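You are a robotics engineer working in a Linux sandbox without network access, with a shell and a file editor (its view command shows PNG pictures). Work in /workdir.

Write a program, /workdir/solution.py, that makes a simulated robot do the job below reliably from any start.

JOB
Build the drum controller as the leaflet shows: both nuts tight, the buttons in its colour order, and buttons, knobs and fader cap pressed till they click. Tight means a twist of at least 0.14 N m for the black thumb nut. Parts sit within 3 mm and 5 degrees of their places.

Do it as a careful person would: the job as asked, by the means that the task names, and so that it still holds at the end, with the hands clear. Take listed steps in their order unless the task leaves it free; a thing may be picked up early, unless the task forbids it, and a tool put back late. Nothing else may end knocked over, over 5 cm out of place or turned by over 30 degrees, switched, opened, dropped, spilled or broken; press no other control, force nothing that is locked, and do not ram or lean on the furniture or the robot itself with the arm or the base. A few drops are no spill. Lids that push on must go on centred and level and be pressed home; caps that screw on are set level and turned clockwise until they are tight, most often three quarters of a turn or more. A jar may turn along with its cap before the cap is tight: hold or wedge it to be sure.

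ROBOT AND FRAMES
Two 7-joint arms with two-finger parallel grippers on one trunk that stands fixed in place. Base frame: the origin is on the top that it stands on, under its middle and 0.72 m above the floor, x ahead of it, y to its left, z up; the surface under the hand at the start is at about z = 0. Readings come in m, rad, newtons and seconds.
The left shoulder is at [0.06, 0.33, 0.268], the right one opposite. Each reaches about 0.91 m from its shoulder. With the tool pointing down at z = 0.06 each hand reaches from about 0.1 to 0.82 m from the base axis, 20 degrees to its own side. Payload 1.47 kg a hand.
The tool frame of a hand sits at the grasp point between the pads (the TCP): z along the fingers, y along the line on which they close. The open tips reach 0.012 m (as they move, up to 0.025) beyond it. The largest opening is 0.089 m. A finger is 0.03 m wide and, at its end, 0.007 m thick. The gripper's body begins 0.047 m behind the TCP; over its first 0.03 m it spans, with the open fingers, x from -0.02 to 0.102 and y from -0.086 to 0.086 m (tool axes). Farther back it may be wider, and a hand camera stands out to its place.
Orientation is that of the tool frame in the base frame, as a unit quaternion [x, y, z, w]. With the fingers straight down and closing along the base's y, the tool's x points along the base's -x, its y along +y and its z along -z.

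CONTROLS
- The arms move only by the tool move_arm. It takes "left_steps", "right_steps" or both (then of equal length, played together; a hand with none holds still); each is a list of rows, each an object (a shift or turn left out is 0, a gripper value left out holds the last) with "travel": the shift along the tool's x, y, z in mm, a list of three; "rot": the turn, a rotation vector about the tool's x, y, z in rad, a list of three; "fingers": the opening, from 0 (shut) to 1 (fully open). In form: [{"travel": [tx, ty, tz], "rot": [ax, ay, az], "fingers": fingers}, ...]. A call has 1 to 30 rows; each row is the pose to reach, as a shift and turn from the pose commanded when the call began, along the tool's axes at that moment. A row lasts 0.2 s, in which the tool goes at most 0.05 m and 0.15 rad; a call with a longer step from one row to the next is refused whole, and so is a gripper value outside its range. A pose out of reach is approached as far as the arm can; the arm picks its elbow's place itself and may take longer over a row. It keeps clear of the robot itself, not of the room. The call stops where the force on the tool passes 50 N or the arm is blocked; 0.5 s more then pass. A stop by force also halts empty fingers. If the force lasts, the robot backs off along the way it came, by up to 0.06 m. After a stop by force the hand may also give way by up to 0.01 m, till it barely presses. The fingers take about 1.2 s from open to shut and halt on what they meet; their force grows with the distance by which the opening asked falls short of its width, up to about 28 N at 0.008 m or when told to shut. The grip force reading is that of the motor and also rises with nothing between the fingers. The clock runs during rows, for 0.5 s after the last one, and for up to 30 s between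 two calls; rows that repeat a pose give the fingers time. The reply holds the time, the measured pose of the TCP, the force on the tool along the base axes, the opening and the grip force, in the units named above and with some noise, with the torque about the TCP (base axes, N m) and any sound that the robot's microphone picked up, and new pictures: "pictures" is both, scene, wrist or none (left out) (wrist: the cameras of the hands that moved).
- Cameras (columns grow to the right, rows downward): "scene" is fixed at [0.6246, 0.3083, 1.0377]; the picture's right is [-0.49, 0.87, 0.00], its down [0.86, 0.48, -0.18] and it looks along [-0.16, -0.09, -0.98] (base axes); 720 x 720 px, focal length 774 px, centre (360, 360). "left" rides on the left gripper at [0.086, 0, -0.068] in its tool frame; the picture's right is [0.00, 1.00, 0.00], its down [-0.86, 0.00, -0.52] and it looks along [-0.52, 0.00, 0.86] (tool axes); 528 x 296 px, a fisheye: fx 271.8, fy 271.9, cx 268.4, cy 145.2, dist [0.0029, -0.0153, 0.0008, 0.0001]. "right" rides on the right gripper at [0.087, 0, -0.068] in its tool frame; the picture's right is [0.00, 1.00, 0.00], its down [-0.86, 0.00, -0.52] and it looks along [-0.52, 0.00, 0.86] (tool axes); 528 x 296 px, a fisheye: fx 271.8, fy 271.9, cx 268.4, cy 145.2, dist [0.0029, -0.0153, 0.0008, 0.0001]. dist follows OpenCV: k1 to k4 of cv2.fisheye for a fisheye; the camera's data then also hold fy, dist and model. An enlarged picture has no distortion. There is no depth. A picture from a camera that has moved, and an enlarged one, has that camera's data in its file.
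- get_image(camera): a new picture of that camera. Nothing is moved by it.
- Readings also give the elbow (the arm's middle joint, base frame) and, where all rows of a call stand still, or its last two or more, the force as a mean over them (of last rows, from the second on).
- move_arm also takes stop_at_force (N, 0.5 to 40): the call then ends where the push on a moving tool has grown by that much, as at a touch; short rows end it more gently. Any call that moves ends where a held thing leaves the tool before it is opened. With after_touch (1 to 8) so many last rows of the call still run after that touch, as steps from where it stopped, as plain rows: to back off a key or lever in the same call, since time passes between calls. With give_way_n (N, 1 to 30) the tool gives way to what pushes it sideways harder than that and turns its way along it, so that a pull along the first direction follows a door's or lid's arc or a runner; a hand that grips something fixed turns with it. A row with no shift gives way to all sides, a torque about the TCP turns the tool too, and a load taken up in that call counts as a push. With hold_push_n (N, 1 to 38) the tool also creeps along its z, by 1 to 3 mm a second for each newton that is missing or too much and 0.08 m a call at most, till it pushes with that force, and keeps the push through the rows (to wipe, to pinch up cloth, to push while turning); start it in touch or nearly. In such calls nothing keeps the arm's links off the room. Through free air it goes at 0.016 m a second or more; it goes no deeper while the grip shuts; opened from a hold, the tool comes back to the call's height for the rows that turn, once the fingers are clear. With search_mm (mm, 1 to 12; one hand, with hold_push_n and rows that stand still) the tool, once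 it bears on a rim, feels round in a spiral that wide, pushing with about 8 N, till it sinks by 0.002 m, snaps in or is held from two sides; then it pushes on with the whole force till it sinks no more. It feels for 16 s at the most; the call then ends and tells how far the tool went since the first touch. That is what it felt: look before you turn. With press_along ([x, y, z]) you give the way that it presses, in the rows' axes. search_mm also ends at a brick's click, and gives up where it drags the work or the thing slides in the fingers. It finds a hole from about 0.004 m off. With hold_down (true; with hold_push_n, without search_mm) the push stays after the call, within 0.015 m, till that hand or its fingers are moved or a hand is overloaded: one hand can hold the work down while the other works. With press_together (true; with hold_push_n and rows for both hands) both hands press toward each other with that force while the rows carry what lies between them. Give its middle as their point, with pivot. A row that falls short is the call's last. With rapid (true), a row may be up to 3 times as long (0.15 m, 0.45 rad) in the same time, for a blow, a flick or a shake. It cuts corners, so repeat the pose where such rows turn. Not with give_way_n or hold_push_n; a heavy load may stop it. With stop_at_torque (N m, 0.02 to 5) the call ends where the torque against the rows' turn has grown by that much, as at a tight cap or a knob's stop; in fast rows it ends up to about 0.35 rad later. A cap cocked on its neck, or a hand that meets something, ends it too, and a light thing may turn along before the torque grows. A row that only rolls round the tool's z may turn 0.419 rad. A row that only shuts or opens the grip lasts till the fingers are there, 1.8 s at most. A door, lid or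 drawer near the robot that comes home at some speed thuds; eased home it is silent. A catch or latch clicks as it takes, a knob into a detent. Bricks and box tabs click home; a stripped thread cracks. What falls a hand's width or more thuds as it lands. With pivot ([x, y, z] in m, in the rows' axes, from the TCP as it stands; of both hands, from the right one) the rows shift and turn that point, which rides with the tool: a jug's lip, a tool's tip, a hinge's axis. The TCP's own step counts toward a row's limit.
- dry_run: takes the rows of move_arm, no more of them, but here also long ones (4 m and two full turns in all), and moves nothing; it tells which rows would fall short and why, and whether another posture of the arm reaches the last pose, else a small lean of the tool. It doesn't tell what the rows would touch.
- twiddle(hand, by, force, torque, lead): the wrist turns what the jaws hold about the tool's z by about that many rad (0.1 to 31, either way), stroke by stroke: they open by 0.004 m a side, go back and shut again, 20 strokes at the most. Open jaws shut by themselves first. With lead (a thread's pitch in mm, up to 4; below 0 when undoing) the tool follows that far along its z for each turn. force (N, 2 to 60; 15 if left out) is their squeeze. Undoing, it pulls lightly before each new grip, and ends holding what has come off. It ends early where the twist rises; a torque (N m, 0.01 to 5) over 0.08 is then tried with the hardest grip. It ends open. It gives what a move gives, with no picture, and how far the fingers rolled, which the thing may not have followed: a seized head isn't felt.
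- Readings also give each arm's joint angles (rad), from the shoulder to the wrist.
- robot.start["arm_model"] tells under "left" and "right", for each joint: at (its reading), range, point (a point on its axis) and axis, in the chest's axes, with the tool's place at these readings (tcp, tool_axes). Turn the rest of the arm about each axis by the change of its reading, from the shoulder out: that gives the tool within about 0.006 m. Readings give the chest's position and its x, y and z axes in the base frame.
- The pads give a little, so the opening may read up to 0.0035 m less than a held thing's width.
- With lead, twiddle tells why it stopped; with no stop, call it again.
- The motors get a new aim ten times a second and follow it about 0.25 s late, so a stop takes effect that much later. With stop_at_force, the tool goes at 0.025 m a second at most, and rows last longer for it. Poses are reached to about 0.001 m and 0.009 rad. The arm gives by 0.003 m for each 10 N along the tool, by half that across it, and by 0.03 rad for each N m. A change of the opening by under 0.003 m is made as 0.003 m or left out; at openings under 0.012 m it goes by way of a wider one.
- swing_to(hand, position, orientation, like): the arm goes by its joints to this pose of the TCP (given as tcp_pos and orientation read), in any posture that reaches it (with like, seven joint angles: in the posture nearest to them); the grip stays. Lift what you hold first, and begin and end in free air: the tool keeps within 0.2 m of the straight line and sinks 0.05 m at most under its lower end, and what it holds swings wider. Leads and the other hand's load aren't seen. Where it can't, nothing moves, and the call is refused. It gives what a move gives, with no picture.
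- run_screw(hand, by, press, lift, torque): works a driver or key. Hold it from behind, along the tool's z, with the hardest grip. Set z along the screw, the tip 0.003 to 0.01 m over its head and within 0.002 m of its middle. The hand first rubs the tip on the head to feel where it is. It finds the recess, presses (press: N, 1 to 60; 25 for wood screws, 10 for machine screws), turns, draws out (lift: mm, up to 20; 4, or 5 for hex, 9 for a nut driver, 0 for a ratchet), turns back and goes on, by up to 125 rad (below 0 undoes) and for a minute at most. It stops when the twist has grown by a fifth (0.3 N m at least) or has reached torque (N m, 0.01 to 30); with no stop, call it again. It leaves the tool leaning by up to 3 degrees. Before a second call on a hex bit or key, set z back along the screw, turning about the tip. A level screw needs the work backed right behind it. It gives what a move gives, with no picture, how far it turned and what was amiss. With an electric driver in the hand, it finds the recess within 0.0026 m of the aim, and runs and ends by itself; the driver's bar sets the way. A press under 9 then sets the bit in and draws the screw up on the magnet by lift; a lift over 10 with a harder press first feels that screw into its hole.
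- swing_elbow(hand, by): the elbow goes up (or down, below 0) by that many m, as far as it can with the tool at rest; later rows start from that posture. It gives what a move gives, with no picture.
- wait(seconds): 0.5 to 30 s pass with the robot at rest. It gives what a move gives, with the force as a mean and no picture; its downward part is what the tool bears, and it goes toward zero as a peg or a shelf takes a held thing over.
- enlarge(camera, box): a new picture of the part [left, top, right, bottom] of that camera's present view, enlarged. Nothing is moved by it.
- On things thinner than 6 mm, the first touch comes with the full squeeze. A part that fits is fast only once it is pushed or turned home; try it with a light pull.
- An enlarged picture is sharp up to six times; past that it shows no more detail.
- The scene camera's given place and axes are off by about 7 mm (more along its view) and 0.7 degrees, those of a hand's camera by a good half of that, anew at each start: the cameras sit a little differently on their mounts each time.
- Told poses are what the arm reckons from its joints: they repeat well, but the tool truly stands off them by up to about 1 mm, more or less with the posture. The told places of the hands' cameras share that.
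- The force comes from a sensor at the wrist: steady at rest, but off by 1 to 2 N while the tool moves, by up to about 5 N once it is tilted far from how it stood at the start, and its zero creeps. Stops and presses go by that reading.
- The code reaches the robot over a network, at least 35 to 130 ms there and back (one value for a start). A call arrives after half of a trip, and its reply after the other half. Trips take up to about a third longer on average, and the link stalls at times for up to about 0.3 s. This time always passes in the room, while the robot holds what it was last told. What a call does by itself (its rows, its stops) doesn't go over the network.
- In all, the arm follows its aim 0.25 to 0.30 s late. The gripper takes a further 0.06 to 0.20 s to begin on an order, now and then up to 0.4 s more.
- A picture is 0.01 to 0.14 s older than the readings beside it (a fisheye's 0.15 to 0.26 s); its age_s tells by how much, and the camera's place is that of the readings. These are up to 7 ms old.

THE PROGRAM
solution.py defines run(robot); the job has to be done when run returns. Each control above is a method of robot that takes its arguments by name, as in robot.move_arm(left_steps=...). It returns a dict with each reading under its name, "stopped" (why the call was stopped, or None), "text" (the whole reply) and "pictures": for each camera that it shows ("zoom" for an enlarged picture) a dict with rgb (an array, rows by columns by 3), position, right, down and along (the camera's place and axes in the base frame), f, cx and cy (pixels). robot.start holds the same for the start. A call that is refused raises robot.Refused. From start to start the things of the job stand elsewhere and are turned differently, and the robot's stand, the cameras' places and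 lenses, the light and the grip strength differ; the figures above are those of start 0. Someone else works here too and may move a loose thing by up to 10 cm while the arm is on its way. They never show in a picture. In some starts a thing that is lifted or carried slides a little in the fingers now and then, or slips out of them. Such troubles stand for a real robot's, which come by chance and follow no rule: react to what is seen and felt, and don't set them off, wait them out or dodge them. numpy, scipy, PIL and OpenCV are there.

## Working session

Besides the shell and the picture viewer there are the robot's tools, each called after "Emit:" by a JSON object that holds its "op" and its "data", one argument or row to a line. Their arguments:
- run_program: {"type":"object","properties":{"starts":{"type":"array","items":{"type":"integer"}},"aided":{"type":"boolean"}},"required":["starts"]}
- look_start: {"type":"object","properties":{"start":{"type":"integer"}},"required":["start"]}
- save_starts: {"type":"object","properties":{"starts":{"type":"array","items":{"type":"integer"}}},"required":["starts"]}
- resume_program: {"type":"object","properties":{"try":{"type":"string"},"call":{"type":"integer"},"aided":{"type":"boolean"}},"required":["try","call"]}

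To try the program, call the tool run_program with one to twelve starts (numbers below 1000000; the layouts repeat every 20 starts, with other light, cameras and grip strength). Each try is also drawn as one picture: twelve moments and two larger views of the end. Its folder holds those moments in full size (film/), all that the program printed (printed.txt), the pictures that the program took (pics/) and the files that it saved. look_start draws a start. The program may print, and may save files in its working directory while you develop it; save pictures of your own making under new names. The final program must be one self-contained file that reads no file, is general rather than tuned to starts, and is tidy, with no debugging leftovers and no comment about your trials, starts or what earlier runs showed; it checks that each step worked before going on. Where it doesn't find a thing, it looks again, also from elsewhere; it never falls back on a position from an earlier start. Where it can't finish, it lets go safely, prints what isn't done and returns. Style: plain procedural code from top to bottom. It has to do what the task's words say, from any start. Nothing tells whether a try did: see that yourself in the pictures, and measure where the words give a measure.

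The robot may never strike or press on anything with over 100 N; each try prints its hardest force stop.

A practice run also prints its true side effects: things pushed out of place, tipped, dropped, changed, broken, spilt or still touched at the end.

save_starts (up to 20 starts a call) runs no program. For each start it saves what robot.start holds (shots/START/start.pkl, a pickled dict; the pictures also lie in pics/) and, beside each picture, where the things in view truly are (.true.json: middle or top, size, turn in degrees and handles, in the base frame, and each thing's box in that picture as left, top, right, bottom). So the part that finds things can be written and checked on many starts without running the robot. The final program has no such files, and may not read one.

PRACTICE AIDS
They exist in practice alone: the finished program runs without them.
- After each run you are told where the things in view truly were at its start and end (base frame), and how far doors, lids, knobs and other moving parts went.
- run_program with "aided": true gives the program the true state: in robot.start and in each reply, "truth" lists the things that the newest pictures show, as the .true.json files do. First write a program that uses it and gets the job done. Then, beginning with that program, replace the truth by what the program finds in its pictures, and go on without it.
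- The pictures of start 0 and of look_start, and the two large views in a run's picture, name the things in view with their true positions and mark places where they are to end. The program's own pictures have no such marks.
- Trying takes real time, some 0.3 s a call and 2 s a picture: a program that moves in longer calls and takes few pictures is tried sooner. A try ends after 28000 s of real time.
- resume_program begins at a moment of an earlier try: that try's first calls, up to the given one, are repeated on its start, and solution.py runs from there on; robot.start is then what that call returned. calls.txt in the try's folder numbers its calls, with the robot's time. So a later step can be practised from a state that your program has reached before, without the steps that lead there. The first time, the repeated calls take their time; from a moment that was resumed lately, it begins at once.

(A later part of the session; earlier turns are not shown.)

```bash
cd /workdir && cat src/10_head.py src/20_geometry.py src/30_arm.py src/35_world.py
```

```text
"""Builds the drum controller: face plate, thumb nuts, buttons, knobs and fader cap.

Lengths are in metres and angles in radians. A pose is a 4 x 4 matrix. The frame of the case
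and of the face plate has x along the long side and y toward the knobs. The frame of a small
part has its origin in the middle of its foot and z toward its top. The left hand does the work.
"""
from types import SimpleNamespace

import cv2
import numpy as np
from scipy import ndimage
from scipy.optimize import least_squares
from scipy.spatial.transform import Rotation

MM = 0.001
DEG = np.pi / 180
UP = np.array([0.0, 0.0, 1.0])

# The work board, the case and the face plate.
BOARD_HALF = (0.35, 0.15)
BOARD_RIM = 0.004
BOARD_TOP = 0.009
CASE_HALF = (0.115, 0.075)
CASE_TOP = 0.045
CIRCUIT_TOP = 0.0253
PLATE_HALF = (0.113, 0.073)
PLATE_THICK = 0.003
PLATE_TOP = CASE_TOP + PLATE_THICK
HANDLE_X = 0.099
RAIL_TOP = 0.023
RAILS_X = (-0.281, -0.155)
LEAFLET_LEAN = 36 * DEG
LEAFLET_WIDTH = 0.42
TABLE_EDGE = -0.188
BUTTON_HOLES = np.array([(x, y) for y in (-2, -44) for x in (-63, -21, 21, 63)]) * MM
STUDS = np.array([(-99, 48), (99, 48)]) * MM
SHAFTS = np.array([(-60, 48), (-18, 48)]) * MM
LEVER = np.array([42, 48]) * MM

# The hand.
FULL_OPENING = 0.089
SPARE_OPENING = 0.01

# Fitting outlines: a clear edge in levels per pixel, and the leeway of a thing that stands level.
EDGE_STRENGTH = 4.0
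EDGE_BLEED = 0.2 * MM
LEVEL = np.array([0.01, 0.01, 0, 0, 0, 0.2])
LOOSE = np.array([0.003, 0.003, 0.002, 0.15, 0.15, 0.15])


class Trouble(Exception):
    """A step did not work; the message tells what was amiss."""


# ---------------------------------------------------------------- geometry

def pose_of(position=(0, 0, 0), axes=np.eye(3)):
    pose = np.eye(4)
    pose[:3, :3] = axes
    pose[:3, 3] = position
    return pose


def turn(x=0.0, y=0.0, z=0.0):
    """The pose that turns by this rotation vector."""
    return pose_of(axes=cv2.Rodrigues(np.array([x, y, z], float))[0])


def shift(x=0.0, y=0.0, z=0.0):
    return pose_of((x, y, z))


def level_pose(x, y, z, yaw):
    return shift(x, y, z) @ turn(z=yaw)


def yaw_of(pose):
    return np.arctan2(pose[1, 0], pose[0, 0])


def inverse(pose):
    return np.linalg.inv(pose)


def placed(pose, points):
    """Points of a frame, in the frame in which its pose is given."""
    return np.asarray(points) @ pose[:3, :3].T + pose[:3, 3]


def at_height(points, z):
    points = np.asarray(points, float)
    return np.concatenate([points, np.full(points.shape[:-1] + (1,), z)], -1)


def length(vectors):
    return np.linalg.norm(vectors, axis=-1)


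def unit(vectors):
    return vectors / np.maximum(length(vectors), 1e-12)[..., None]


def rotation_vector(axes):
    return Rotation.from_matrix(axes).as_rotvec()


def angles(count):
    return np.arange(count) * 2 * np.pi / count


def circle(count):
    return np.stack([np.cos(angles(count)), np.sin(angles(count))], 1)


def hand_down(yaw, lean=0.0):
    """A hand that points down with its camera toward yaw, its fingers leaning that way."""
    return turn(z=yaw) @ turn(x=np.pi) @ turn(y=lean)


# ---------------------------------------------------------------- arm model and obstacles

def read_arm(start, hand):
    model = start["arm_model"][hand]
    chest = pose_of(start["chest position"], np.transpose(start["chest axes"]))
    axis = unit(np.array(model["axis"]) @ chest[:3, :3].T)
    cross = np.array([np.cross(np.eye(3), a) for a in axis])
    tool = Rotation.from_matrix(np.transpose(model["tool_axes"])).as_matrix()
    return SimpleNamespace(at=np.array(model["at"]), limits=np.array(model["range"]), axis=axis,
                           cross=cross, point=placed(chest, model["point"]),
                           tool=chest @ pose_of(model["tcp"], tool))


def forward(arm, joints):
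    """For rows of joint angles: the tool poses, and the axes and points of the joints."""
    link = np.tile(np.eye(4), (len(joints), 1, 1))
    axes, points = [], []
    for i in range(7):
        axes.append(link[:, :3, :3] @ arm.axis[i])
        points.append(link[:, :3, :3] @ arm.point[i] + link[:, :3, 3])
        angle = (joints[:, i] - arm.at[i])[:, None, None]
        step = np.tile(np.eye(4), (len(joints), 1, 1))
        step[:, :3, :3] += (np.sin(angle) * arm.cross[i]
                            + (1 - np.cos(angle)) * (arm.cross[i] @ arm.cross[i]))
        step[:, :3, 3] = arm.point[i] - step[:, :3, :3] @ arm.point[i]
        link = link @ step
    return link @ arm.tool, np.stack(axes, 1), np.stack(points, 1)


def solve_joints(arm, tools, seeds, rounds=40):
    """Joint angles near the seeds that reach the tool poses, and which of them do."""
    joints = seeds.copy()
    low, high = arm.limits[:, 0] + 0.1, arm.limits[:, 1] - 0.1
    for i in range(rounds):
        reached, axes, points = forward(arm, joints)
        twist = rotation_vector(tools[:, :3, :3] @ reached[:, :3, :3].transpose(0, 2, 1))
        error = np.hstack([tools[:, :3, 3] - reached[:, :3, 3], 0.25 * twist])
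        jacobian = np.concatenate([np.cross(axes, reached[:, None, :3, 3] - points),
                                   0.25 * axes], 2)
        square = jacobian.transpose(0, 2, 1) @ jacobian + 1e-4 * np.eye(6)
        upright = -0.2 * joints * [0, 0, 1, 0, 0.3, 0, 0] * (i < rounds - 10)
        wanted = error - np.einsum("nij,ni->nj", jacobian, upright)
        step = upright + (jacobian @ np.linalg.solve(square, wanted[..., None]))[..., 0]
        joints += step / np.maximum(1, np.abs(step).max(1, keepdims=True) / 0.4)
        joints[:, :6] = np.clip(joints[:, :6], low[:6], high[:6])
        joints[:, 6] = (joints[:, 6] + np.pi) % (2 * np.pi) - np.pi
    return joints, (length(error) < 0.5 * MM) & (np.abs(joints[:, 6]) < high[6] - 0.1)


def fingertip(width):
    """How far the fingertips reach beyond the TCP at this opening."""
    return np.sqrt(0.055 ** 2 - (width / 2 - 0.009) ** 2) - 0.030


def finger_points(width):
    points = []
    for back in (0, 0.003, 0.007, 0.012, 0.019, 0.028, 0.04):
        for x in np.linspace(-0.015, 0.015, 9 if back < 0.01 else 5):
            for y in (width / 2, width / 2 + 0.007 + 0.15 * back):
                points += [(x, side * y, fingertip(width) - back) for side in (-1, 1)]
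    return np.array(points)


def hand_balls(width):
    """Balls (x, y, z, radius) in the tool frame that cover the hand behind its fingers."""
    balls = [(0.097, 0, -0.078, 0.021), (0.07, 0, -0.10, 0.012),
             (0, 0, -0.15, 0.042), (0, 0, -0.19, 0.046)]
    for side in (-1, 1):
        balls += [(0, side * (width / 2 + 0.019), fingertip(width) - 0.05, 0.014),
                  (0, side * (width / 2 + 0.032), -0.048, 0.016)]
        balls += [(-0.05, side * 0.012, z, 0.009) for z in (-0.086, -0.111)]
    balls += [(x, y, z, 0.02) for x in (-0.014, 0.016) for y in (-0.034, 0, 0.034)
              for z in (-0.066, -0.105)]
    return np.array(balls)


def arm_balls(arm, joints):
    """Middles and radii of balls that cover the elbow, the forearm and the wrist."""
    tools, axes, points = forward(arm, joints)
    elbow, wrist = points[:, 3], points[:, 5]
    forearm = axes[:, 4] * np.sign(np.sum(axes[:, 4] * (elbow - wrist), 1))[:, None]
    middles = [elbow, wrist + 0.29 * forearm, wrist + 0.2 * forearm, wrist + 0.1 * forearm, wrist,
               tools[:, :3, 3] - 0.245 * tools[:, :3, 2]]
    return np.stack(middles, 1), np.array([0.09, 0.07, 0.06, 0.075, 0.075, 0.055])


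def box(pose, low, high):
    low, high = np.array(low), np.array(high)
    return inverse(pose @ shift(*(low + high) / 2)), (high - low) / 2, False


def cylinder(pose, radius, low, high):
    half = np.array([radius, (high - low) / 2])
    return inverse(pose @ shift(z=(low + high) / 2)), half, True


def clearance(solids, points):
    """The distance from each point to the nearest solid, below zero inside one."""
    nearest = np.full(points.shape[:-1], np.inf)
    for to_solid, half, is_round in solids:
        local = np.abs(placed(to_solid, points))
        if is_round:
            local = np.stack([np.hypot(local[..., 0], local[..., 1]), local[..., 2]], -1)
        outside = local - half
        nearest = np.minimum(nearest, length(np.maximum(outside, 0))
                             + np.minimum(outside.max(-1), 0))
    return nearest


def solids_near(solids, point, radius):
    return [solid for solid in solids if clearance([solid], np.array([point]))[0] < radius]


def carried(tools, points):
    return points @ tools[:, :3, :3].transpose(0, 2, 1) + tools[:, None, :3, 3]


def finger_room(solids, tools, width):
    return clearance(solids, carried(tools, finger_points(width))).min(1)


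def hand_room(solids, tools, width):
    balls = hand_balls(width)
    return (clearance(solids, carried(tools, balls[:, :3])) - balls[:, 3]).min(1)


def arm_room(job, solids, joints):
    middles, radii = arm_balls(job.arm, joints)
    return (clearance(solids, middles) - radii).min(1)


def postures(job, tools, solids):
    """The best posture for each tool pose, and its cost, infinite where there is none."""
    wrist = tools[:, :3, 3] - 0.245 * tools[:, :3, 2] - job.arm.point[0]
    best, costs = np.zeros((len(tools), 7)), np.full(len(tools), np.inf)
    for forearm_roll in (0.0, 1.2, -1.2):
        seeds = np.tile([0, 0.2, 0, 1.9, forearm_roll, 0.9, 0], (len(tools), 1))
        seeds[:, 0] = np.arctan2(wrist[:, 1], wrist[:, 0]) * job.arm.axis[0, 2]
        joints, reached = solve_joints(job.arm, tools, seeds)
        size = np.abs(joints)
        cost = (0.5 * size[:, 2] ** 2 + 0.25 * size[:, 4] ** 2 + 0.04 * size[:, 6] ** 2
                + 4 * np.maximum(size[:, 6] - 2.4, 0) + 4 * np.maximum(0.9 - joints[:, 3], 0)
                + 4 * np.maximum(joints[:, 3] - 2.85, 0) + np.maximum(size[:, 0] - 1.4, 0))
        cost[~reached | (joints[:, 3] < 0.55) | (arm_room(job, solids, joints) < 0.005)] = np.inf
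        best[cost < costs] = joints[cost < costs]
        costs = np.minimum(cost, costs)
    return best, costs


def plate_solids(plate):
    solids = [box(plate, (*np.negative(PLATE_HALF), -PLATE_THICK), (*PLATE_HALF, 0))]
    return solids + [box(plate, (x - 0.0045, -0.061, 0), (x + 0.0045, 0.009, 0.028))
                     for x in (-HANDLE_X, HANDLE_X)]


def large_solids(job):
    """The space behind the robot, its trunk, the arm's column, the leaflet, case and plate."""
    column = shift(*job.arm.point[0, :2])
    solids = [box(np.eye(4), (-2, -2, 0), (-0.2, 2, 2)),
              cylinder(np.eye(4), 0.07, 0, 1),
              cylinder(column, 0.065, 0, 0.02),
              cylinder(column, 0.052, 0, 0.16),
              cylinder(column, 0.068, 0.16, 0.34)]
    if job.leaflet is not None:
        solids.append(job.leaflet)
    if job.case is not None:
        solids.append(box(job.case, (*np.negative(CASE_HALF), -0.04), (*CASE_HALF, 0)))
        solids += [cylinder(job.case @ shift(*pin), 0.004, 0, 0.015) for pin in (*STUDS, *SHAFTS, LEVER)]
    if job.plate is not None:
        solids += plate_solids(job.plate)
    return solids


def leaflet_solid(foot, left, right):
    return box(foot @ turn(x=-LEAFLET_LEAN), (left, 0, 0), (right, 0.3, 0.335))


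def rail_solids(job):
    return [box(job.board, (x - 0.007, -0.05, 0), (x + 0.007, 0.1, RAIL_TOP - BOARD_TOP)) for x in RAILS_X]


def supports(job):
    """The table, the board with its rails, and the large things."""
    solids = [box(np.eye(4), (-2, -2, -1), (2, 2, 0))] + large_solids(job)
    if job.board is not None:
        solids += [box(job.board, (*np.negative(BOARD_HALF), -0.03), (*BOARD_HALF, 0))] + rail_solids(job)
    return solids


def obstacles(job, without=None):
    """Everything known to stand in the hand's way, but for one part."""
    return supports(job) + part_solids(part for part in job.parts + job.fitted if part is not without)
```

```bash
cd /workdir && cat src/40_motion.py src/50_camera.py src/55_colour.py
```

```text
# ---------------------------------------------------------------- moving the hand

def command(job, name, **arguments):
    job.reading = getattr(job.robot, name)(**arguments)
    return job.reading


def tool_pose(job):
    axes = Rotation.from_quat(job.reading["left_orientation"]).as_matrix()
    return pose_of(job.reading["left_tcp_pos"], axes)


def joint_angles(job):
    return np.array(job.reading["left_joint angles"])


def opening(job):
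    return job.reading["left_width"]


def rest(job, seconds=0.5):
    return command(job, "wait", seconds=seconds)


def set_fingers(job, width):
    share = float(np.clip(width / FULL_OPENING, 0, 1))
    return command(job, "move_arm", left_steps=[{"fingers": share}])


def rows_toward(start, goal, pace):
    step = inverse(start) @ goal
    travel, twist = step[:3, 3], rotation_vector(step[:3, :3])
    count = int(np.clip(np.ceil(max(length(travel) / pace, length(twist) / 0.1)), 1, 30))
    return [{"travel": (travel / MM * share).tolist(), "rot": (twist * share).tolist()}
            for share in np.arange(1, count + 1) / count]


def glide(job, goal, pace=0.02, touch=None):
    """Moves the tool straight to a pose. Tells whether a force stopped it on the way."""
    if length(job.aim[:3, 3] - tool_pose(job)[:3, 3]) > 4 * MM:
        job.aim = tool_pose(job)
    guard = {} if touch is None else {"stop_at_force": touch}
    reply = command(job, "move_arm", left_steps=rows_toward(job.aim, goal, pace), **guard)
    job.aim = tool_pose(job) if reply["stopped"] else goal
    return bool(reply["stopped"])


def swing(job, joints, goal):
    quaternion = Rotation.from_matrix(goal[:3, :3]).as_quat()
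    reply = command(job, "swing_to", hand="left", position=goal[:3, 3].tolist(),
                    orientation=quaternion.tolist(), like=joints.tolist())
    job.aim = tool_pose(job) if reply["stopped"] else goal
    if reply["stopped"]:
        raise Trouble("the arm was stopped on its way")


def way_is_clear(job, solids, start, end, load):
    joints = start + np.linspace(0, 1, 40)[:, None] * (end - start)
    tools = forward(job.arm, joints)[0]
    room = np.minimum.reduce([finger_room(solids, tools, opening(job)),
                              hand_room(solids, tools, opening(job)),
                              arm_room(job, solids, joints),
                              clearance(solids, carried(tools, load)).min(1)])
    ramp = np.minimum(room[0] + np.linspace(-3, 60, 40) * MM, room[-1] + np.linspace(60, -3, 40) * MM)
    return np.all(room > np.minimum(ramp, 0.015))


def raised(job, joints, height):
    """A posture near the given one with the tool that much higher."""
    tool = shift(z=height) @ forward(job.arm, joints[None])[0]
    return solve_joints(job.arm, tool, joints[None], rounds=10)[0][0]


def travel(job, goal, joints=None, load=np.zeros((1, 3))):
    """Swings the tool to a pose in free air, over what stands between. The load is points in
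    the tool frame."""
    solids = obstacles(job)
    if joints is None:
        (joints,), (cost,) = postures(job, goal[None], solids)
        if not np.isfinite(cost):
            raise Trouble("a pose is out of reach")
    now = joint_angles(job)
    middle = (now + joints) / 2
    ways = [[now, joints]]
    for height in (0.03, 0.06, 0.1, 0.15, 0.22):
        first, last = raised(job, now, height), raised(job, joints, height)
        ways += [[now, raised(job, middle, height), joints], [now, first, joints],
                 [now, last, joints], [now, first, last, joints]]
    for way in ways:
        if all(way_is_clear(job, solids, a, b, load) for a, b in zip(way, way[1:])):
            break
    else:
        raise Trouble("no clear way leads to a pose")
    stops = []
    for a, b in zip(way, way[1:]):
        pieces = int(np.ceil(np.abs(b - a)[:6].max() / 1.2 + 1e-6))
        stops += [a + (b - a) * (i + 1) / pieces for i in range(pieces)]
    try:
        for stop in stops[:-1]:
            swing(job, stop, forward(job.arm, stop[None])[0][0])
        swing(job, joints, goal)
    except job.robot.Refused as refusal:
        raise Trouble(f"the arm refused a pose ({refusal})") from None


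def park_right_arm(job):
    """Lifts the right hand over the leaflet and turns that arm away from the work."""
    start = job.robot.start
    arm = read_arm(start, "right")
    tool = shift(z=max(0.42 - arm.tool[2, 3], 0)) @ arm.tool
    command(job, "move_arm", right_steps=rows_toward(arm.tool, tool, 0.03))
    joints = np.array(job.reading["right_joint angles"])
    reach = tool[:3, 3] - arm.point[0]
    joints[0] -= (np.arctan2(reach[1], reach[0]) + 0.2) * arm.axis[0, 2]
    tool = forward(arm, joints[None])[0][0]
    command(job, "swing_to", hand="right", position=tool[:3, 3].tolist(),
            orientation=Rotation.from_matrix(tool[:3, :3]).as_quat().tolist(), like=joints.tolist())


# ---------------------------------------------------------------- pictures

def camera_pose(picture):
    axes = np.transpose([picture["right"], picture["down"], picture["along"]])
    return pose_of(picture["position"], Rotation.from_matrix(axes).as_matrix())


def view_of(picture, correction):
    """An undistorted picture with its camera's pose, as told and as corrected."""
    told = camera_pose(picture)
    return SimpleNamespace(told=told, pose=told @ correction, focal=picture["f"],
                           centre=np.array([picture["cx"], picture["cy"]]) - 0.5,
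                           rgb=np.asarray(picture["rgb"], np.float32))


def project(view, points):
    local = (np.asarray(points) - view.pose[:3, 3]) @ view.pose[:3, :3]
    return view.centre + view.focal * local[..., :2] / np.maximum(local[..., 2:], 1e-3)


def on_plane(view, pixels, z):
    """Where the rays through these pixels meet the level z."""
    rays = at_height((pixels - view.centre) / view.focal, 1) @ view.pose[:3, :3].T
    return view.pose[:3, 3] + rays * ((z - view.pose[2, 3]) / np.minimum(rays[..., 2:], -1e-3))


def pixels_per_metre(view, point):
    return view.focal / placed(inverse(view.pose), point)[2]


def sample(image, pixels, outside=np.nan):
    pixels = np.clip(pixels, -1e4, 1e4).astype(np.float32)
    return cv2.remap(image, pixels[..., 0], pixels[..., 1], cv2.INTER_LINEAR,
                     borderMode=cv2.BORDER_CONSTANT, borderValue=(outside,) * 4)


def grid_on(pose, half, step):
    """Points of a grid on the plane z = 0 of a pose; rows run along y, columns along x."""
    x, y = (np.arange(-round(h / step), round(h / step) + 1) * step for h in half)
    return placed(pose, at_height(np.stack(np.meshgrid(x, y), -1), 0))


def flattened(view, image, grid):
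    """The image as it lies on a grid, not-a-number where it does not reach."""
    middle = grid[grid.shape[0] // 2, grid.shape[1] // 2]
    spacing = length(grid[0, 1] - grid[0, 0]) * pixels_per_metre(view, middle)
    if 1.5 < spacing < 20:
        image = cv2.GaussianBlur(image, (0, 0), 0.4 * spacing)
    return sample(image, project(view, grid))


def enlarged(job, camera, pixel, half, correction):
    rows, columns = np.shape(job.robot.start["pictures"][camera]["rgb"])[:2]
    half = int(np.clip(half, 44, rows // 2))
    u, v = (int(np.clip(p, half, size - half)) for p, size in zip(pixel, (columns, rows)))
    reply = job.robot.enlarge(camera=camera, box=[u - half, v - half, u + half, v + half])
    return view_of(reply["pictures"]["zoom"], correction)


def hand_view(job, point, radius):
    """An enlarged picture from the hand's camera of that much around a point."""
    lens, tool = job.robot.start["pictures"]["left"], tool_pose(job)
    local = placed(inverse(tool @ job.mount @ job.correction), point)
    off_axis = np.arctan2(length(local[:2]), local[2])
    pixel = np.array([lens["cx"], lens["cy"]]) + lens["f"] * off_axis * unit(local[:2])
    half = lens["f"] * np.arctan(radius / length(local))
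    view = enlarged(job, "left", pixel, half, job.correction)
    view.hidden = finger_mask(view, tool, opening(job))
    return view


def finger_mask(view, tool, width):
    mask = np.zeros(view.rgb.shape[:2], np.uint8)
    tip = fingertip(width)
    for side in (-1, 1):
        finger = [(x, side * (width / 2 + y), z) for x in (-0.0168, 0.0168)
                  for y, z in ((-0.0008, tip + 0.001), (0.009, tip + 0.001), (0.013, tip - 0.04),
                               (-0.0008, tip - 0.04))]
        knuckle = [(x, side * (width / 2 + y), z) for x in (-0.017, 0.017)
                   for y, z in ((-0.001, tip - 0.036), (0.018, tip - 0.036), (0.05, -0.05), (-0.02, -0.05))]
        for corners in (finger, knuckle):
            fill_hull(mask, project(view, placed(tool, corners)))
    return mask > 0


def fill_hull(mask, pixels):
    hull = cv2.convexHull(np.clip(pixels, -3e4, 3e4).astype(np.float32))
    cv2.fillConvexPoly(mask, np.round(hull * 16).astype(np.int32), 1, shift=4)


def scene_view(job):
    view = view_of(job.robot.get_image(camera="scene")["pictures"]["scene"], np.eye(4))
    view.hidden = np.zeros(view.rgb.shape[:2], bool)
    return view


def looking_poses(job, point, distance, yaws, leans):
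    """Tool poses from which the hand's camera sees a point, a little above its axis."""
    ahead = placed(job.mount, unit(np.array([0, -0.1, 1])) * distance)
    return np.array([shift(*point) @ hand_down(yaw, lean) @ shift(*-ahead)
                     for yaw in yaws for lean in leans])


def go_to_best(job, tools, penalties=0.0):
    """Travels to the handiest of these tool poses and comes to rest there."""
    solids = obstacles(job)
    joints, costs = postures(job, tools, solids)
    costs = costs + penalties + 0.05 * length(joints - joint_angles(job))
    room = np.minimum(finger_room(solids, tools, opening(job)), hand_room(solids, tools, opening(job)))
    costs[room < 0.015] = np.inf
    for i in np.argsort(costs)[:4]:
        if np.isfinite(costs[i]):
            try:
                travel(job, tools[i], joints[i])
            except Trouble:
                continue
            rest(job)
            return
    raise Trouble("no pose to look from is in reach")


def look_down_at(job, point, distance, yaws=angles(24)):
    """Brings the hand's camera over a point, as straight above it as the arm allows."""
    leans = np.radians([25, 10, 40, -5, -20, -35])
    tools = looking_poses(job, point, distance, yaws, leans)
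    go_to_best(job, tools, np.tile(2 * (leans - 25 * DEG) ** 2, len(yaws)))


def find_edges(image, pixels, normals, reach):
    """Searches along each normal for the strongest edge, a rising one in a plain image and
    any in a coloured one. Gives the offsets in pixels and the edges' strengths."""
    steps = np.arange(-np.ceil(reach) - 2, np.ceil(reach) + 2.1, 0.5)
    profiles = sample(image, pixels[:, None] + steps[:, None] * normals[:, None])
    slopes = ndimage.gaussian_filter1d(profiles, 1.6, axis=1, order=1, truncate=2.5)[:, 3:-3] * 2
    slopes = np.nan_to_num(length(slopes) if slopes.ndim == 3 else slopes)
    steps = steps[3:-3]
    peaks = (slopes[:, 1:-1] >= slopes[:, :-2]) & (slopes[:, 1:-1] > slopes[:, 2:])
    merit = slopes[:, 1:-1] * peaks * np.exp(-0.5 * (steps[1:-1] / reach) ** 2)
    rows, best = np.arange(len(pixels)), merit.argmax(1) + 1
    before, peak, after = (slopes[rows, best + i] for i in (-1, 0, 1))
    fraction = 0.5 * (after - before) / np.maximum(2 * peak - before - after, 1e-9)
    return steps[best] + 0.5 * np.clip(fraction, -1, 1), peak * (merit.max(1) > 0)


def nudged(pose, change):
    """The pose shifted and turned about its own origin by six numbers along the base axes."""
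    return pose_of(pose[:3, 3] + change[:3], turn(*change[3:])[:3, :3] @ pose[:3, :3])


def fit_outline(pose, sights, outline, reaches, leeway):
    """Moves a pose until its outline lies on edges in the pictures. A sight is a view and its
    image, the leeway tells how free each of the six motions is. Gives the pose and the share of
    the outline in view that has an edge on it."""
    for reach in reaches:
        slopes, gaps, weights = [], [], []
        for view, image in sights:
            points, normals = outline(view, pose)
            pixels = project(view, points)
            seen = sample((~view.hidden).astype(np.float32), pixels[:, None], 0)[:, 0] > 0.99
            if seen.sum() < 5:
                continue
            points, normals, pixels = points[seen], normals[seen], pixels[seen]
            scale = pixels_per_metre(view, pose[:3, 3])
            offsets, strengths = find_edges(image, pixels, normals, max(reach * scale, 1.5))
            local = placed(inverse(pose), points)
            moved = [project(view, placed(nudged(pose, 1e-4 * e), local)) for e in np.eye(6)]
            slopes.append(np.einsum("kni,ni->nk", moved - pixels, normals) / 1e-4 / scale)
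            gaps.append(offsets / scale)
            weights.append(np.clip(strengths / EDGE_STRENGTH, 0, 1) ** 2)
        if not gaps:
            return pose, 0.0
        gaps, weights = np.hstack(gaps), np.hstack(weights)
        slopes = np.column_stack([np.vstack(slopes) * leeway, np.full(len(gaps), EDGE_BLEED)])
        change = np.zeros(7)
        for spread in np.array([1, 0.5, 0.3, 0.2]) * reach:
            trust = weights / (1 + ((gaps - slopes @ change) / spread) ** 2) ** 2 / MM ** 2
            change = np.linalg.solve((slopes.T * trust) @ slopes + np.eye(7), (slopes.T * trust) @ gaps)
        pose = nudged(pose, change[:6] * leeway)
    return pose, np.mean(weights * (np.abs(gaps - slopes @ change) < 0.5 * reach))


# ---------------------------------------------------------------- colours

# Shades as (red over green, blue over green, brightness), in logarithms against the blue board.
PALETTE = {
    "board": [(0, 0, 0), (0.07, -0.06, -0.5), (0.05, -0.02, -0.9)],
    "wood": [(0.44, -0.53, 0.3), (0.47, -0.58, -0.2), (0.5, -0.6, -0.7), (0.33, -0.48, 0.5)],
    "floor": [(0.36, -0.4, 0)],
    "white": [(0.24, -0.27, 0.7), (0.3, -0.35, 0.4)],
    "black": [(0.28, -0.24, -0.5), (0.2, -0.14, -1.2), (0.42, -0.33, -1.3)],
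    "blue": [(-0.2, 0.2, 0), (-0.25, 0.23, -0.6)],
    "green": [(-0.4, -0.7, -0.4), (-0.05, -0.5, 0.2)],
    "red": [(1.25, -0.4, -0.4), (0.9, -0.3, 0.1)],
    "orange": [(0.68, -0.7, 0.25), (0.87, -0.95, -0.4)],
    "yellow": [(0.28, -0.9, 0.4), (0.47, -1.25, -0.1)],
}


def shades(job, view, blur=1.0):
    """A picture as shades, in which light and shadow count for less than colour."""
    logs = np.log((cv2.GaussianBlur(view.rgb, (0, 0), blur) + 6) / (job.board_rgb + 6))
    return (logs @ [[1, 0, 0.1], [-1, -1, 0.1], [0, 1, 0.1]]).astype(np.float32)


def colour_masks(job, view):
    image = shades(job, view)
    gaps = [np.min([length(image - np.float32(shade) * np.float32([1, 1, 0.3])) for shade in group], 0)
            for group in PALETTE.values()]
    nearest = np.argmin(gaps, 0)
    return {colour: (nearest == i) & ~view.hidden for i, colour in enumerate(PALETTE)}


def board_colour(views, board):
    grid = grid_on(board, np.subtract(BOARD_HALF, 0.02), 5 * MM)
    rgb = np.nan_to_num(np.vstack([sample(view.rgb, project(view, grid)) for view in views]))
    return np.median(rgb[(rgb[..., 2] > 1.05 * rgb[..., 0]) & (rgb[..., 2] > rgb[..., 1])], 0)
```

```bash
cd /workdir && cat src/60_assembly.py
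```

```text
# ---------------------------------------------------------------- finding the large things

def blueness(view):
    return 100 * np.log((view.rgb[..., 2] + 8) / (view.rgb[..., 0] + 8))


def rectangle_edge(half, step):
    """Points on a rectangle's sides and their inward normals."""
    points, normals = [], []
    for axis in (0, 1):
        along = np.arange(-half[1 - axis] + step, half[1 - axis] - step / 2, step)
        for side in (-1, 1):
            points += [np.roll((side * half[axis], a), axis) for a in along]
            normals += [np.roll((-side, 0), axis)] * len(along)
    return np.array(points), np.array(normals, float)


def flat_outline(points, normals):
    """The outline of a flat figure, in the form that fit_outline asks for."""
    along = normals[:, ::-1] * [1, -1]

    def outline(view, pose):
        spots, ahead, inside = (project(view, placed(pose, at_height(points + 1e-4 * step, 0)))
                                for step in (0, along, normals))
        across = unit(ahead - spots)[:, ::-1] * [1, -1]
        across *= np.sign(np.sum(across * (inside - spots), 1))[:, None]
        return placed(pose, at_height(points, 0)), across
    return outline


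def find_board(view):
    """The rough pose of the blue work board, its y axis toward the leaflet, or None."""
    step = 4 * MM
    grid = grid_on(shift(0.55, 0.2, BOARD_TOP), (0.6, 0.5), step)
    blue = np.nan_to_num(flattened(view, blueness(view), grid), nan=-99) > 12
    blue = ndimage.binary_opening(ndimage.binary_closing(blue, iterations=1))
    labels, count = ndimage.label(blue)
    if count == 0:
        return None
    largest = labels == np.argmax(np.bincount(labels[blue]))
    middle, sides, angle = cv2.minAreaRect(grid[largest][:, :2].astype(np.float32))
    if abs(max(sides) - 2 * BOARD_HALF[0]) > 0.08 or abs(min(sides) - 2 * BOARD_HALF[1]) > 0.06:
        return None
    yaw = angle * DEG + (sides[0] < sides[1]) * np.pi / 2
    return level_pose(*middle, BOARD_TOP, yaw + np.pi * (np.cos(yaw) > 0))


def ring_response(view, grid):
    """How much the circuit board looks like a contact ring around each point of a grid."""
    step = length(grid[0, 1] - grid[0, 0])
    radii = length(grid_on(np.eye(4), (0.01, 0.01), step))
    template = np.clip((0.85 * MM - np.abs(radii - 6.35 * MM)) / step + 0.5, 0, 1)
    template += np.clip((2 * MM - radii) / step + 0.5, 0, 1)
    yellow = np.nan_to_num(flattened(view, view.rgb[..., 0] - 0.6 * view.rgb[..., 2], grid))
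    yellow += (np.indices(yellow.shape).sum(0) % 2).astype(np.float32) * 4
    match = cv2.matchTemplate(yellow, template.astype(np.float32), cv2.TM_CCOEFF_NORMED)
    return np.pad(match, len(template) // 2)


def find_rings(view, around, half):
    """The middles of the contact rings in view within so much of a point."""
    grid = grid_on(shift(*around[:2], CIRCUIT_TOP), (half, half), 0.4 * MM)
    match = ring_response(view, grid)
    rings = []
    for row, column in np.argwhere((match == ndimage.maximum_filter(match, 31)) & (match > 0.6)):
        ring = grid[row, column].copy()
        for axis, (a, b, c) in enumerate((match[row, column - 1:column + 2], match[row - 1:row + 2, column])):
            ring[axis] += 0.4 * MM * 0.5 * (c - a) / max(2 * b - a - c, 1e-6)
        rings.append(ring)
    return np.reshape(rings, (-1, 3))


def greenness_at(view, points):
    rgb = sample(view.rgb, project(view, points)[:, None])[:, 0] + 8
    return np.nansum(np.log(rgb[:, 1] / rgb[:, 0]) > 0.03)


def find_case(view, around, half=0.16):
    """The pose of the open case from its contact rings, and the rings that belong to it."""
    rings = find_rings(view, around, half)
    circuit = at_height([(x, y) for x in np.linspace(-0.07, 0.07, 8) for y in (0.017, 0.025)],
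                        CIRCUIT_TOP - CASE_TOP)
    best, most = (None, [], []), 5
    for a in rings:
        for b in rings[np.abs(length(rings - a) - 0.042) < 2.5 * MM]:
            for hole in BUTTON_HOLES:
                case = level_pose(*a[:2], CASE_TOP, np.arctan2(*(b - a)[1::-1])) @ shift(*-hole)
                gaps = length(placed(case, at_height(BUTTON_HOLES, 0))[:, None, :2] - rings[:, :2])
                found = gaps.min(1) < 5 * MM
                if found.sum() >= 5:
                    merit = found.sum() + greenness_at(view, placed(case, circuit)) / 8
                    if merit > most:
                        best, most = (case, np.flatnonzero(found), rings[gaps.argmin(1)[found]]), merit
    case, numbers, rings = best
    if case is not None:
        model, seen = BUTTON_HOLES[numbers] @ [1, 1j], rings[:, :2] @ [1, 1j]
        yaw = np.angle(np.vdot(model - model.mean(), seen - seen.mean()))
        middle = seen.mean() - np.exp(1j * yaw) * model.mean()
        case = level_pose(middle.real, middle.imag, CASE_TOP, yaw)
    return case, numbers, rings


def solve_calibration(sightings, case):
    """The camera's true place on its mount and the case's pose, from rings seen in several
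    views, and how far the rings are then off in each view."""
    def poses(x):
        return shift(*x[:3]) @ turn(*x[3:6]), nudged(case, np.array([*x[6:9], 0, 0, x[9]]))

    def gaps(x):
        correction, pose = poses(x)
        rings = placed(pose, at_height(BUTTON_HOLES, CIRCUIT_TOP - CASE_TOP))
        for view, _, _ in sightings:
            view.pose = view.told @ correction
        return [(project(view, rings[numbers]) - pixels) / pixels_per_metre(view, pose[:3, 3])
                for view, numbers, pixels in sightings]

    def residuals(x):
        views = [np.vstack([(gap - gap.mean(0)) / (0.06 * MM), gap.mean(0) / (0.2 * MM)]) for gap in gaps(x)]
        return np.hstack([np.vstack(views).ravel(), x[:3] / 0.004, x[3:6] / 0.007, x[8] / (0.5 * MM)])

    x = least_squares(residuals, np.zeros(10), x_scale=MM, loss="soft_l1").x
    return (*poses(x), np.array([length(gap).mean() for gap in gaps(x)]))


def calibrate_camera(job):
    """Looks at the case's contact rings from all round to learn how the camera sits."""
    middle = placed(job.case, (0, -0.023, CIRCUIT_TOP - CASE_TOP))
    outward = np.arctan2(*(middle - job.arm.point[0])[1::-1])
    sightings = []
    for yaw, lean, distance in ((-130, 0, 0.2), (-65, 0, 0.2), (0, 0, 0.2), (0, -20, 0.22),
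                                (65, 0, 0.2), (130, 0, 0.2), (90, 0, 0.3)):
        try:
            go_to_best(job, looking_poses(job, middle, distance, [outward + yaw * DEG], [lean * DEG]))
        except Trouble:
            continue
        view = hand_view(job, middle, 0.085)
        case, numbers, rings = find_case(view, middle, 0.1)
        if case is None or length(case[:3, 3] - job.case[:3, 3]) > 0.02:
            continue
        sightings.append((view, numbers, project(view, rings)))
    if len(sightings) < 5:
        raise Trouble("the contact rings were seen too seldom")
    correction, case, gaps = solve_calibration(sightings, job.case)
    if gaps.max() > 1.2 * MM:
        raise Trouble("the views of the contact rings disagree")
    job.correction, job.case = correction, level_pose(*case[:2, 3], CASE_TOP, yaw_of(case))


def plate_edge(open_holes=range(8), small_holes=(), rim=True):
    """Points on the edges of the plate's face and normals that point onto the face."""
    pieces = [rectangle_edge(PLATE_HALF, 5 * MM)] * rim
    pieces += [(BUTTON_HOLES[i] + 0.0121 * circle(28), circle(28)) for i in open_holes]
    pieces += [(middle + radius * circle(14), circle(14)) for middle, radius in small_holes]
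    return np.vstack([p[0] for p in pieces]), np.vstack([p[1] for p in pieces])


def search_plate(view, around, half, yaws, edge):
    """The level pose near a point at which the plate's edges best match the picture."""
    step = 1.5 * MM
    grid = grid_on(shift(*around), (half + 0.14, half + 0.14), step)
    red = flattened(view, np.where(view.hidden, np.nan, np.log(view.rgb[..., 0] + 10)), grid)
    slopes = np.nan_to_num(np.dstack([ndimage.gaussian_filter(red, 1.0, order=order, truncate=2)
                                      for order in ((0, 1), (1, 0))]))
    slopes = (slopes / (length(slopes)[..., None] + 0.03)).astype(np.float32)
    size, most, best = round(0.14 / step), -np.inf, None
    for yaw in yaws:
        points, normals = (vectors @ turn(z=yaw)[:2, :2].T for vectors in edge)
        kernel = np.zeros((2 * size + 1, 2 * size + 1, 2), np.float32)
        np.add.at(kernel, tuple(np.round(points / step).astype(int).T[::-1] + size), normals)
        _, merit, _, (column, row) = cv2.minMaxLoc(cv2.matchTemplate(slopes, kernel, cv2.TM_CCORR))
        if merit > most:
            most, best = merit, level_pose(*grid[row + size, column + size], yaw)
    return best


def fit_plate(views, plate, edge, leeway=LEVEL, reaches=(3 * MM, 2 * MM, MM, 0.7 * MM)):
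    sights = [(view, view.rgb[..., 0]) for view in views]
    return fit_outline(plate, sights, flat_outline(*edge), reaches, leeway)


def fit_board(views, board):
    sights = [(view, blueness(view)) for view in views]
    edge = flat_outline(*rectangle_edge(np.subtract(BOARD_HALF, BOARD_RIM), 5 * MM))
    return fit_outline(board, sights, edge, np.array([30, 20, 10, 5, 3]) * MM, 3 * LEVEL)


def find_leaflet(job, views):
    """The leaflet as a solid, from the white paper behind the board, or None."""
    ground = job.board @ shift(z=-BOARD_TOP)
    grid = grid_on(ground @ shift(y=0.26), (0.4, 0.1), 2 * MM)
    paper = np.any([sample(colour_masks(job, view)["white"].astype(np.float32), project(view, grid), 0) > 0.5
                    for view in views], 0)
    labels, _ = ndimage.label(ndimage.binary_opening(ndimage.binary_closing(paper), iterations=2))
    points = placed(inverse(ground), grid[(labels > 0) & (np.bincount(labels.ravel())[labels] > 400)])
    if len(points) == 0:
        return None
    feet = []
    for yaw in np.radians(np.arange(-30, 31)):
        local = placed(turn(z=-yaw), points)
        feet.append((yaw, local[local[:, 1] < local[:, 1].min() + 6 * MM]))
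    yaw, foot = max(feet, key=lambda entry: len(entry[1]))
    return leaflet_solid(ground @ turn(z=yaw) @ shift(y=foot[:, 1].min() - 5 * MM),
                         foot[:, 0].max() - LEAFLET_WIDTH - 0.03, foot[:, 0].min() + LEAFLET_WIDTH + 0.03)
```

```bash
cd /workdir && cat src/70_parts.py
```

```text
# ---------------------------------------------------------------- the small parts

def turned_piece(*rings):
    """The corners of a convex piece from its rings (radius, height) in millimetres."""
    return np.vstack([at_height(radius * circle(32), z) for radius, z in rings]) * MM


def bevelled_block(half, bevel):
    """The corners of a block that stands on the origin, from its half sizes in millimetres."""
    signs = np.array([(x, y, z) for x in (-1, 1) for y in (-1, 1) for z in (-1, 1)])
    return (np.vstack([signs * (half - bevel * (1 - axis)) for axis in np.eye(3)]) + UP * half[2]) * MM


def all_round(pose, count=24, share=1.0):
    return [turn(z=yaw * share) @ pose for yaw in angles(count)]


def shape_of(name, pieces, **details):
    """A kind of part, made of convex pieces. Its details are
    rests: the turns in which it can lie;
    top: points on the rim of its top face and the directions in which the rim runs there;
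    marks: the middles of faces, their normals, and whether they are dark (-1) or bright (1);
    waist: the heights between which it is widest;
    grip: the height of the fingertips and the opening when it is held from above;
    mouth, seat: the height of its foot over the plate as it starts to go in, and when home."""
    corners = np.vstack(pieces)
    height = corners[:, 2].max()
    return SimpleNamespace(name=name, pieces=pieces, corners=corners, height=height,
                           middle=UP * height / 2, **details)


ON_END = [np.eye(4), turn(x=np.pi)]
BUTTON = shape_of(
    "button", [turned_piece((10.2, 0), (12, 1.8), (12, 18)), turned_piece((14.5, 18), (14.5, 20.1)),
               turned_piece((11.5, 20.1), (11.5, 29.1), (10.1, 30.6))],
    rests=ON_END + all_round(turn(y=81.5 * DEG)), top=(0.01 * circle(40), circle(40)), marks=[],
    waist=(0.018, 0.0201), grip=(0.0213, 0.023), mouth=0.0, seat=-0.018)
NUT = shape_of(
    "thumb nut", [turned_piece((6.85, 0), (6.85, 4)),
                  turned_piece((10.8, 4), (11.05, 4.8), (11.05, 13.1), (10.4, 13.95))],
    rests=ON_END + all_round(turn(y=90 * DEG)), top=(0.0104 * circle(40), circle(40)), marks=[],
    waist=(0.0048, 0.0131), grip=(0.004, 0.022), mouth=0.01, seat=0.0)
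KNOB = shape_of(
    "knob", [turned_piece((9.7, 0), (10.2, 1), (10.2, 15.4), (8.8, 17.1))],
    rests=ON_END + all_round(turn(y=90 * DEG), 12, 0.5), top=(0.0087 * circle(40), circle(40)),
    marks=[((0, 0, 0), -UP, -1), ((0, 0, 0.017), UP, 0)],
    waist=(0.001, 0.0154), grip=(0.004, 0.02), mouth=0.012, seat=0.001)
CAP = shape_of(
    "fader cap", [bevelled_block((6.95, 10.9, 7.5), 0.4)],
    rests=[rest for side in (turn(), turn(y=90 * DEG), turn(x=90 * DEG)) for rest in all_round(side, 14, 0.5)],
    top=rectangle_edge((0.0068, 0.0108), 1.5 * MM),
    marks=[((0, 0, 0), -UP, -1), ((0, 0, 0.015), UP, 1),
           ((0.007, 0, 0.0075), (1, 0, 0), 0), ((-0.007, 0, 0.0075), (-1, 0, 0), 0)],
    waist=(0.0005, 0.0145), grip=(0.003, 0.022), mouth=0.01, seat=0.003)
SHAPES = {"black": (NUT, CAP), "orange": (KNOB,),
          **{colour: (BUTTON,) for colour in ("red", "yellow", "white", "blue", "green")}}


def middle_of(part):
    return placed(part.pose, part.shape.middle)


def tilt_of(pose):
    return np.arccos(np.clip(pose[2, 2], -1, 1))


def part_solids(parts):
    solids = []
    for part in parts:
        for piece in part.shape.pieces:
            low, high = piece.min(0), piece.max(0)
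            solids.append(box(part.pose, low, high) if part.shape is CAP
                          else cylinder(part.pose, high[0], low[2], high[2]))
    return solids


def silhouette(shape, count=120):
    """The outline of a part, in the form that fit_outline asks for."""
    def outline(view, pose):
        hulls = []
        for piece in shape.pieces:
            corners = placed(pose, piece)
            corners = corners[cv2.convexHull(project(view, corners).astype(np.float32), returnPoints=False)[:, 0]]
            ahead = np.roll(corners, -1, 0)
            sides = project(view, ahead) - project(view, corners)
            hulls.append((corners, ahead, length(sides), unit(sides)[:, ::-1] * [-1, 1]))
        starts, ends, spans, normals = (np.concatenate(column) for column in zip(*hulls))
        way = (np.arange(count) + 0.5) / count * spans.sum()
        side = np.searchsorted(np.cumsum(spans), way)
        points = ends[side] + (starts - ends)[side] * ((np.cumsum(spans)[side] - way) / spans[side])[:, None]
        pixels, bare = project(view, points), np.ones(count, bool)
        for corners, _, _, inward in hulls:
            bare &= (pixels @ inward.T - np.sum(project(view, corners) * inward, 1)).min(1) < 0.05
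        return points[bare], normals[side][bare]
    return outline


def patch(view, point, step=0.5 * MM, size=160):
    """The part of a view around a point, at a fixed scale."""
    scale = 1 / (step * pixels_per_metre(view, point))
    corner = project(view, point) - size / 2 / scale
    pixels = corner + np.indices((size, size)).T / scale
    return SimpleNamespace(pose=view.pose, focal=view.focal * scale, centre=(view.centre - corner) * scale,
                           rgb=sample(cv2.GaussianBlur(view.rgb, (0, 0), 0.4 / scale), pixels, 0),
                           hidden=sample(view.hidden.astype(np.float32), pixels, 1) > 0)


def edge_maps(job, view, colour):
    """For 16 directions, how much each pixel looks like an edge that leads into this colour."""
    image = shades(job, view, 0.6)
    mask = cv2.GaussianBlur(colour_masks(job, view)[colour].astype(np.float32), (0, 0), 1)
    (image_y, image_x), (mask_y, mask_x) = np.gradient(image, axis=(0, 1)), np.gradient(mask)
    hidden = ndimage.binary_dilation(view.hidden, iterations=2)
    maps = []
    for x, y in circle(16):
        edge = length(x * image_x + y * image_y) - length(y * image_x - x * image_y)
        entry = x * mask_x + y * mask_y - np.abs(y * mask_x - x * mask_y)
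        both = 0.5 * np.clip(edge / 0.04, 0, 1) + 0.5 * np.clip(entry / 0.2, 0, 1)
        maps.append(cv2.GaussianBlur(np.where(hidden, 0.3, both), (0, 0), 0.8))
    return np.array(maps)


def match_outline(sights, shape, pose, shifts=np.zeros((1, 3))):
    """How well a part's outline lies on edge maps, from 0 to 1, for each shift of its pose."""
    scores = []
    for view, maps in sights:
        points, normals = silhouette(shape, 80)(view, pose)
        moves = project(view, points.mean(0) + shifts) - project(view, points.mean(0))
        pixels = np.clip(project(view, points) + moves[:, None] + 0.5, 0, len(maps[0]) - 1).astype(int)
        directions = np.round(np.arctan2(normals[:, 1], normals[:, 0]) * 8 / np.pi).astype(int)
        scores.append(maps[directions, pixels[..., 1], pixels[..., 0]].mean(1))
    return np.mean(scores, 0)


def floors_near(job, point):
    """The heights of what a part near this point may lie on."""
    heights = []
    for pose, half in ((job.plate, PLATE_HALF), (job.board, BOARD_HALF)):
        outside = np.inf if pose is None else (np.abs(placed(inverse(pose), point)[:2]) - half).max()
        if outside < 0.02:
            heights.append(pose[2, 3])
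        if outside < -0.015:
            return heights
    return heights + [0.0]


def resting_poses(job, sights, colour, point):
    """The ways in which a part of this colour may lie near a point, the best match first."""
    shifts = grid_on(np.eye(4), (0.012, 0.012), MM).reshape(-1, 3)
    first = sights[0][0]
    found = []
    for shape in SHAPES[colour]:
        for rest in shape.rests:
            for floor in floors_near(job, point):
                pose = rest @ shift(*-shape.middle)
                height = floor - placed(pose, shape.corners)[:, 2].min()
                pose = shift(*on_plane(first, project(first, point), height)) @ pose
                scores = match_outline(sights, shape, pose, shifts)
                found.append(SimpleNamespace(colour=colour, shape=shape, score=scores.max(),
                                             pose=shift(*shifts[scores.argmax()]) @ pose))
    return sorted(found, key=lambda part: -part.score)


def edge_sights(job, views, colour, point):
    return [(view, edge_maps(job, view, colour)) for view in (patch(view, point) for view in views)]


def fit_part(sights, shape, pose, leeway, reaches, with_top=True):
    """Fits a part's outline, and the rim of its top where that shows, to edges within reaches
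    that are given in millimetres."""
    def outline(view, middle):
        lines = [silhouette(shape)(view, middle @ shift(*-shape.middle))]
        if with_top and unit(view.pose[:3, 3] - middle[:3, 3]) @ middle[:3, 2] > 0.3:
            lines.append(flat_outline(*shape.top)(view, middle @ shift(*shape.middle)))
        return [np.vstack(column) for column in zip(*lines)]
    middle, _ = fit_outline(pose @ shift(*shape.middle), sights, outline, np.array(reaches) * MM, leeway)
    return middle @ shift(*-shape.middle)


def shade_sights(job, views):
    return [(view, 400 * shades(job, view)) for view in views]


def open_ground(job, view):
    """The pixels of a view in which a loose part could show."""
    pixels = np.indices((66, 66)).T * 8 + 3.5
    spots = np.stack([on_plane(view, pixels, z) for z in (0.012, 0.024, 0.036, 0.048, 0.1, 0.15)])
    on_board = placed(inverse(job.board), on_plane(view, pixels, 0))
    room = np.minimum.reduce([clearance(large_solids(job), spots).min(0) - 3 * MM,
                              on_board[..., 1] - TABLE_EDGE, on_plane(view, pixels, 0)[..., 0] - 0.04])
    return cv2.resize(room, view.hidden.shape) > 0


def blobs(job, view, mask):
    """Where the patches of a mask lie that have the size of a part."""
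    scale = pixels_per_metre(view, on_plane(view, np.array(mask.shape) / 2, 0.02))
    disc = cv2.getStructuringElement(cv2.MORPH_ELLIPSE, (2 * round(1.5 * MM * scale) + 1,) * 2)
    mask = cv2.morphologyEx(cv2.morphologyEx(mask.astype(np.uint8), cv2.MORPH_CLOSE, disc), cv2.MORPH_OPEN, disc)
    _, _, boxes, middles = cv2.connectedComponentsWithStats(mask)
    return [on_plane(view, middle, 0.018) for middle, area in zip(middles[1:], boxes[1:, 4])
            if 0.009 < np.sqrt(area) / scale < 0.06]


def spot_parts(job, view, colours=tuple(SHAPES)):
    """The loose parts that show in a view, roughly placed."""
    masks, ground = colour_masks(job, view), open_ground(job, view)
    found = [resting_poses(job, edge_sights(job, [view], colour, point), colour, point)[0]
             for colour in colours for point in blobs(job, view, masks[colour] & ground)]
    return [part for part in found if part.score > 0.3]


def distinct(parts):
    """Of several sightings in one place, the best."""
    kept = []
    for part in sorted(parts, key=lambda part: -part.score):
        if all(length((middle_of(part) - middle_of(other))[:2]) > 0.017 for other in kept):
            kept.append(part)
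    return kept


def mark_misfit(views, shape, pose):
    """How badly the middles of a part's faces agree with its holes and lines, from 0 to 1."""
    misfits, weights = [0.25], [0.05]
    for view in views:
        for middle, normal, expected in shape.marks:
            facing = unit(view.pose[:3, 3] - placed(pose, middle)) @ pose[:3, :3] @ normal
            if facing > 0.2:
                across = np.eye(3)[np.argsort(np.abs(normal))[:2]]
                spots = middle + np.stack([0.4 * circle(8), 5.7 * circle(8)]) * MM @ across
                inner, outer = np.median(sample(view.rgb, project(view, placed(pose, spots)), 0).mean(2), 1)
                misfits.append(min((np.clip(2 * np.log((inner + 6) / (outer + 6)), -1, 1) - expected) ** 2, 1))
                weights.append(facing)
    return np.average(misfits, weights=weights)


def look_alikes(shape, pose):
    """The poses in which a part has nearly the same outline."""
    quarters = {CAP.name: (0, 1, 2, 3), KNOB.name: (0, 2)}.get(shape.name, (0,))
    return [pose @ shift(*shape.middle) @ turn(y=k * np.pi / 2) @ shift(*-shape.middle) for k in quarters]


def gap_below(job, shape, pose):
    """How far a part would hover over what bears it, below zero where it would sink in."""
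    return clearance(supports(job), placed(pose, shape.corners)).min()


def stood_upright(job, pose):
    floor = min(floors_near(job, pose[:3, 3]), key=lambda height: abs(height - pose[2, 3]))
    return level_pose(*pose[:2, 3], floor, yaw_of(pose))


def identify(job, views, colour, point):
    """The part of this colour near a point and its exact pose, from close views."""
    sights = edge_sights(job, views, colour, point)
    guesses = resting_poses(job, sights, colour, point)
    starts = [guesses[0]]
    for guess in guesses:
        if len(starts) < 6 and guess.score > 0.6 * guesses[0].score and not any(
                guess.shape is other.shape and np.trace(guess.pose[:3, :3].T @ other.pose[:3, :3]) > 2.5
                for other in starts):
            starts.append(guess)
    coarse, fine = shade_sights(job, [view for view, _ in sights]), shade_sights(job, views)
    found = []
    for start in starts:
        shape = start.shape
        rough = fit_part(coarse, shape, start.pose, LOOSE, (3, 3, 2, 2, 1.5, 1.5, 1), with_top=False)
        for pose in look_alikes(shape, rough):
            pose = fit_part(fine, shape, pose, LOOSE, (1, 0.7), with_top=False)
            pose = fit_part(fine, shape, pose, LOOSE, (0.7, 0.5, 0.5))
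            if tilt_of(pose) < 7 * DEG:
                pose = fit_part(fine, shape, stood_upright(job, pose), LEVEL, (1, 0.7, 0.5))
            score = (match_outline(sights, shape, pose)[0] - 0.2 * mark_misfit(views, shape, pose)
                     - 0.03 * np.clip(abs(gap_below(job, shape, pose)) / MM - 1, 0, 4))
            found.append(SimpleNamespace(colour=colour, shape=shape, pose=pose, score=score))
    return sorted(found, key=lambda part: -part.score)
```

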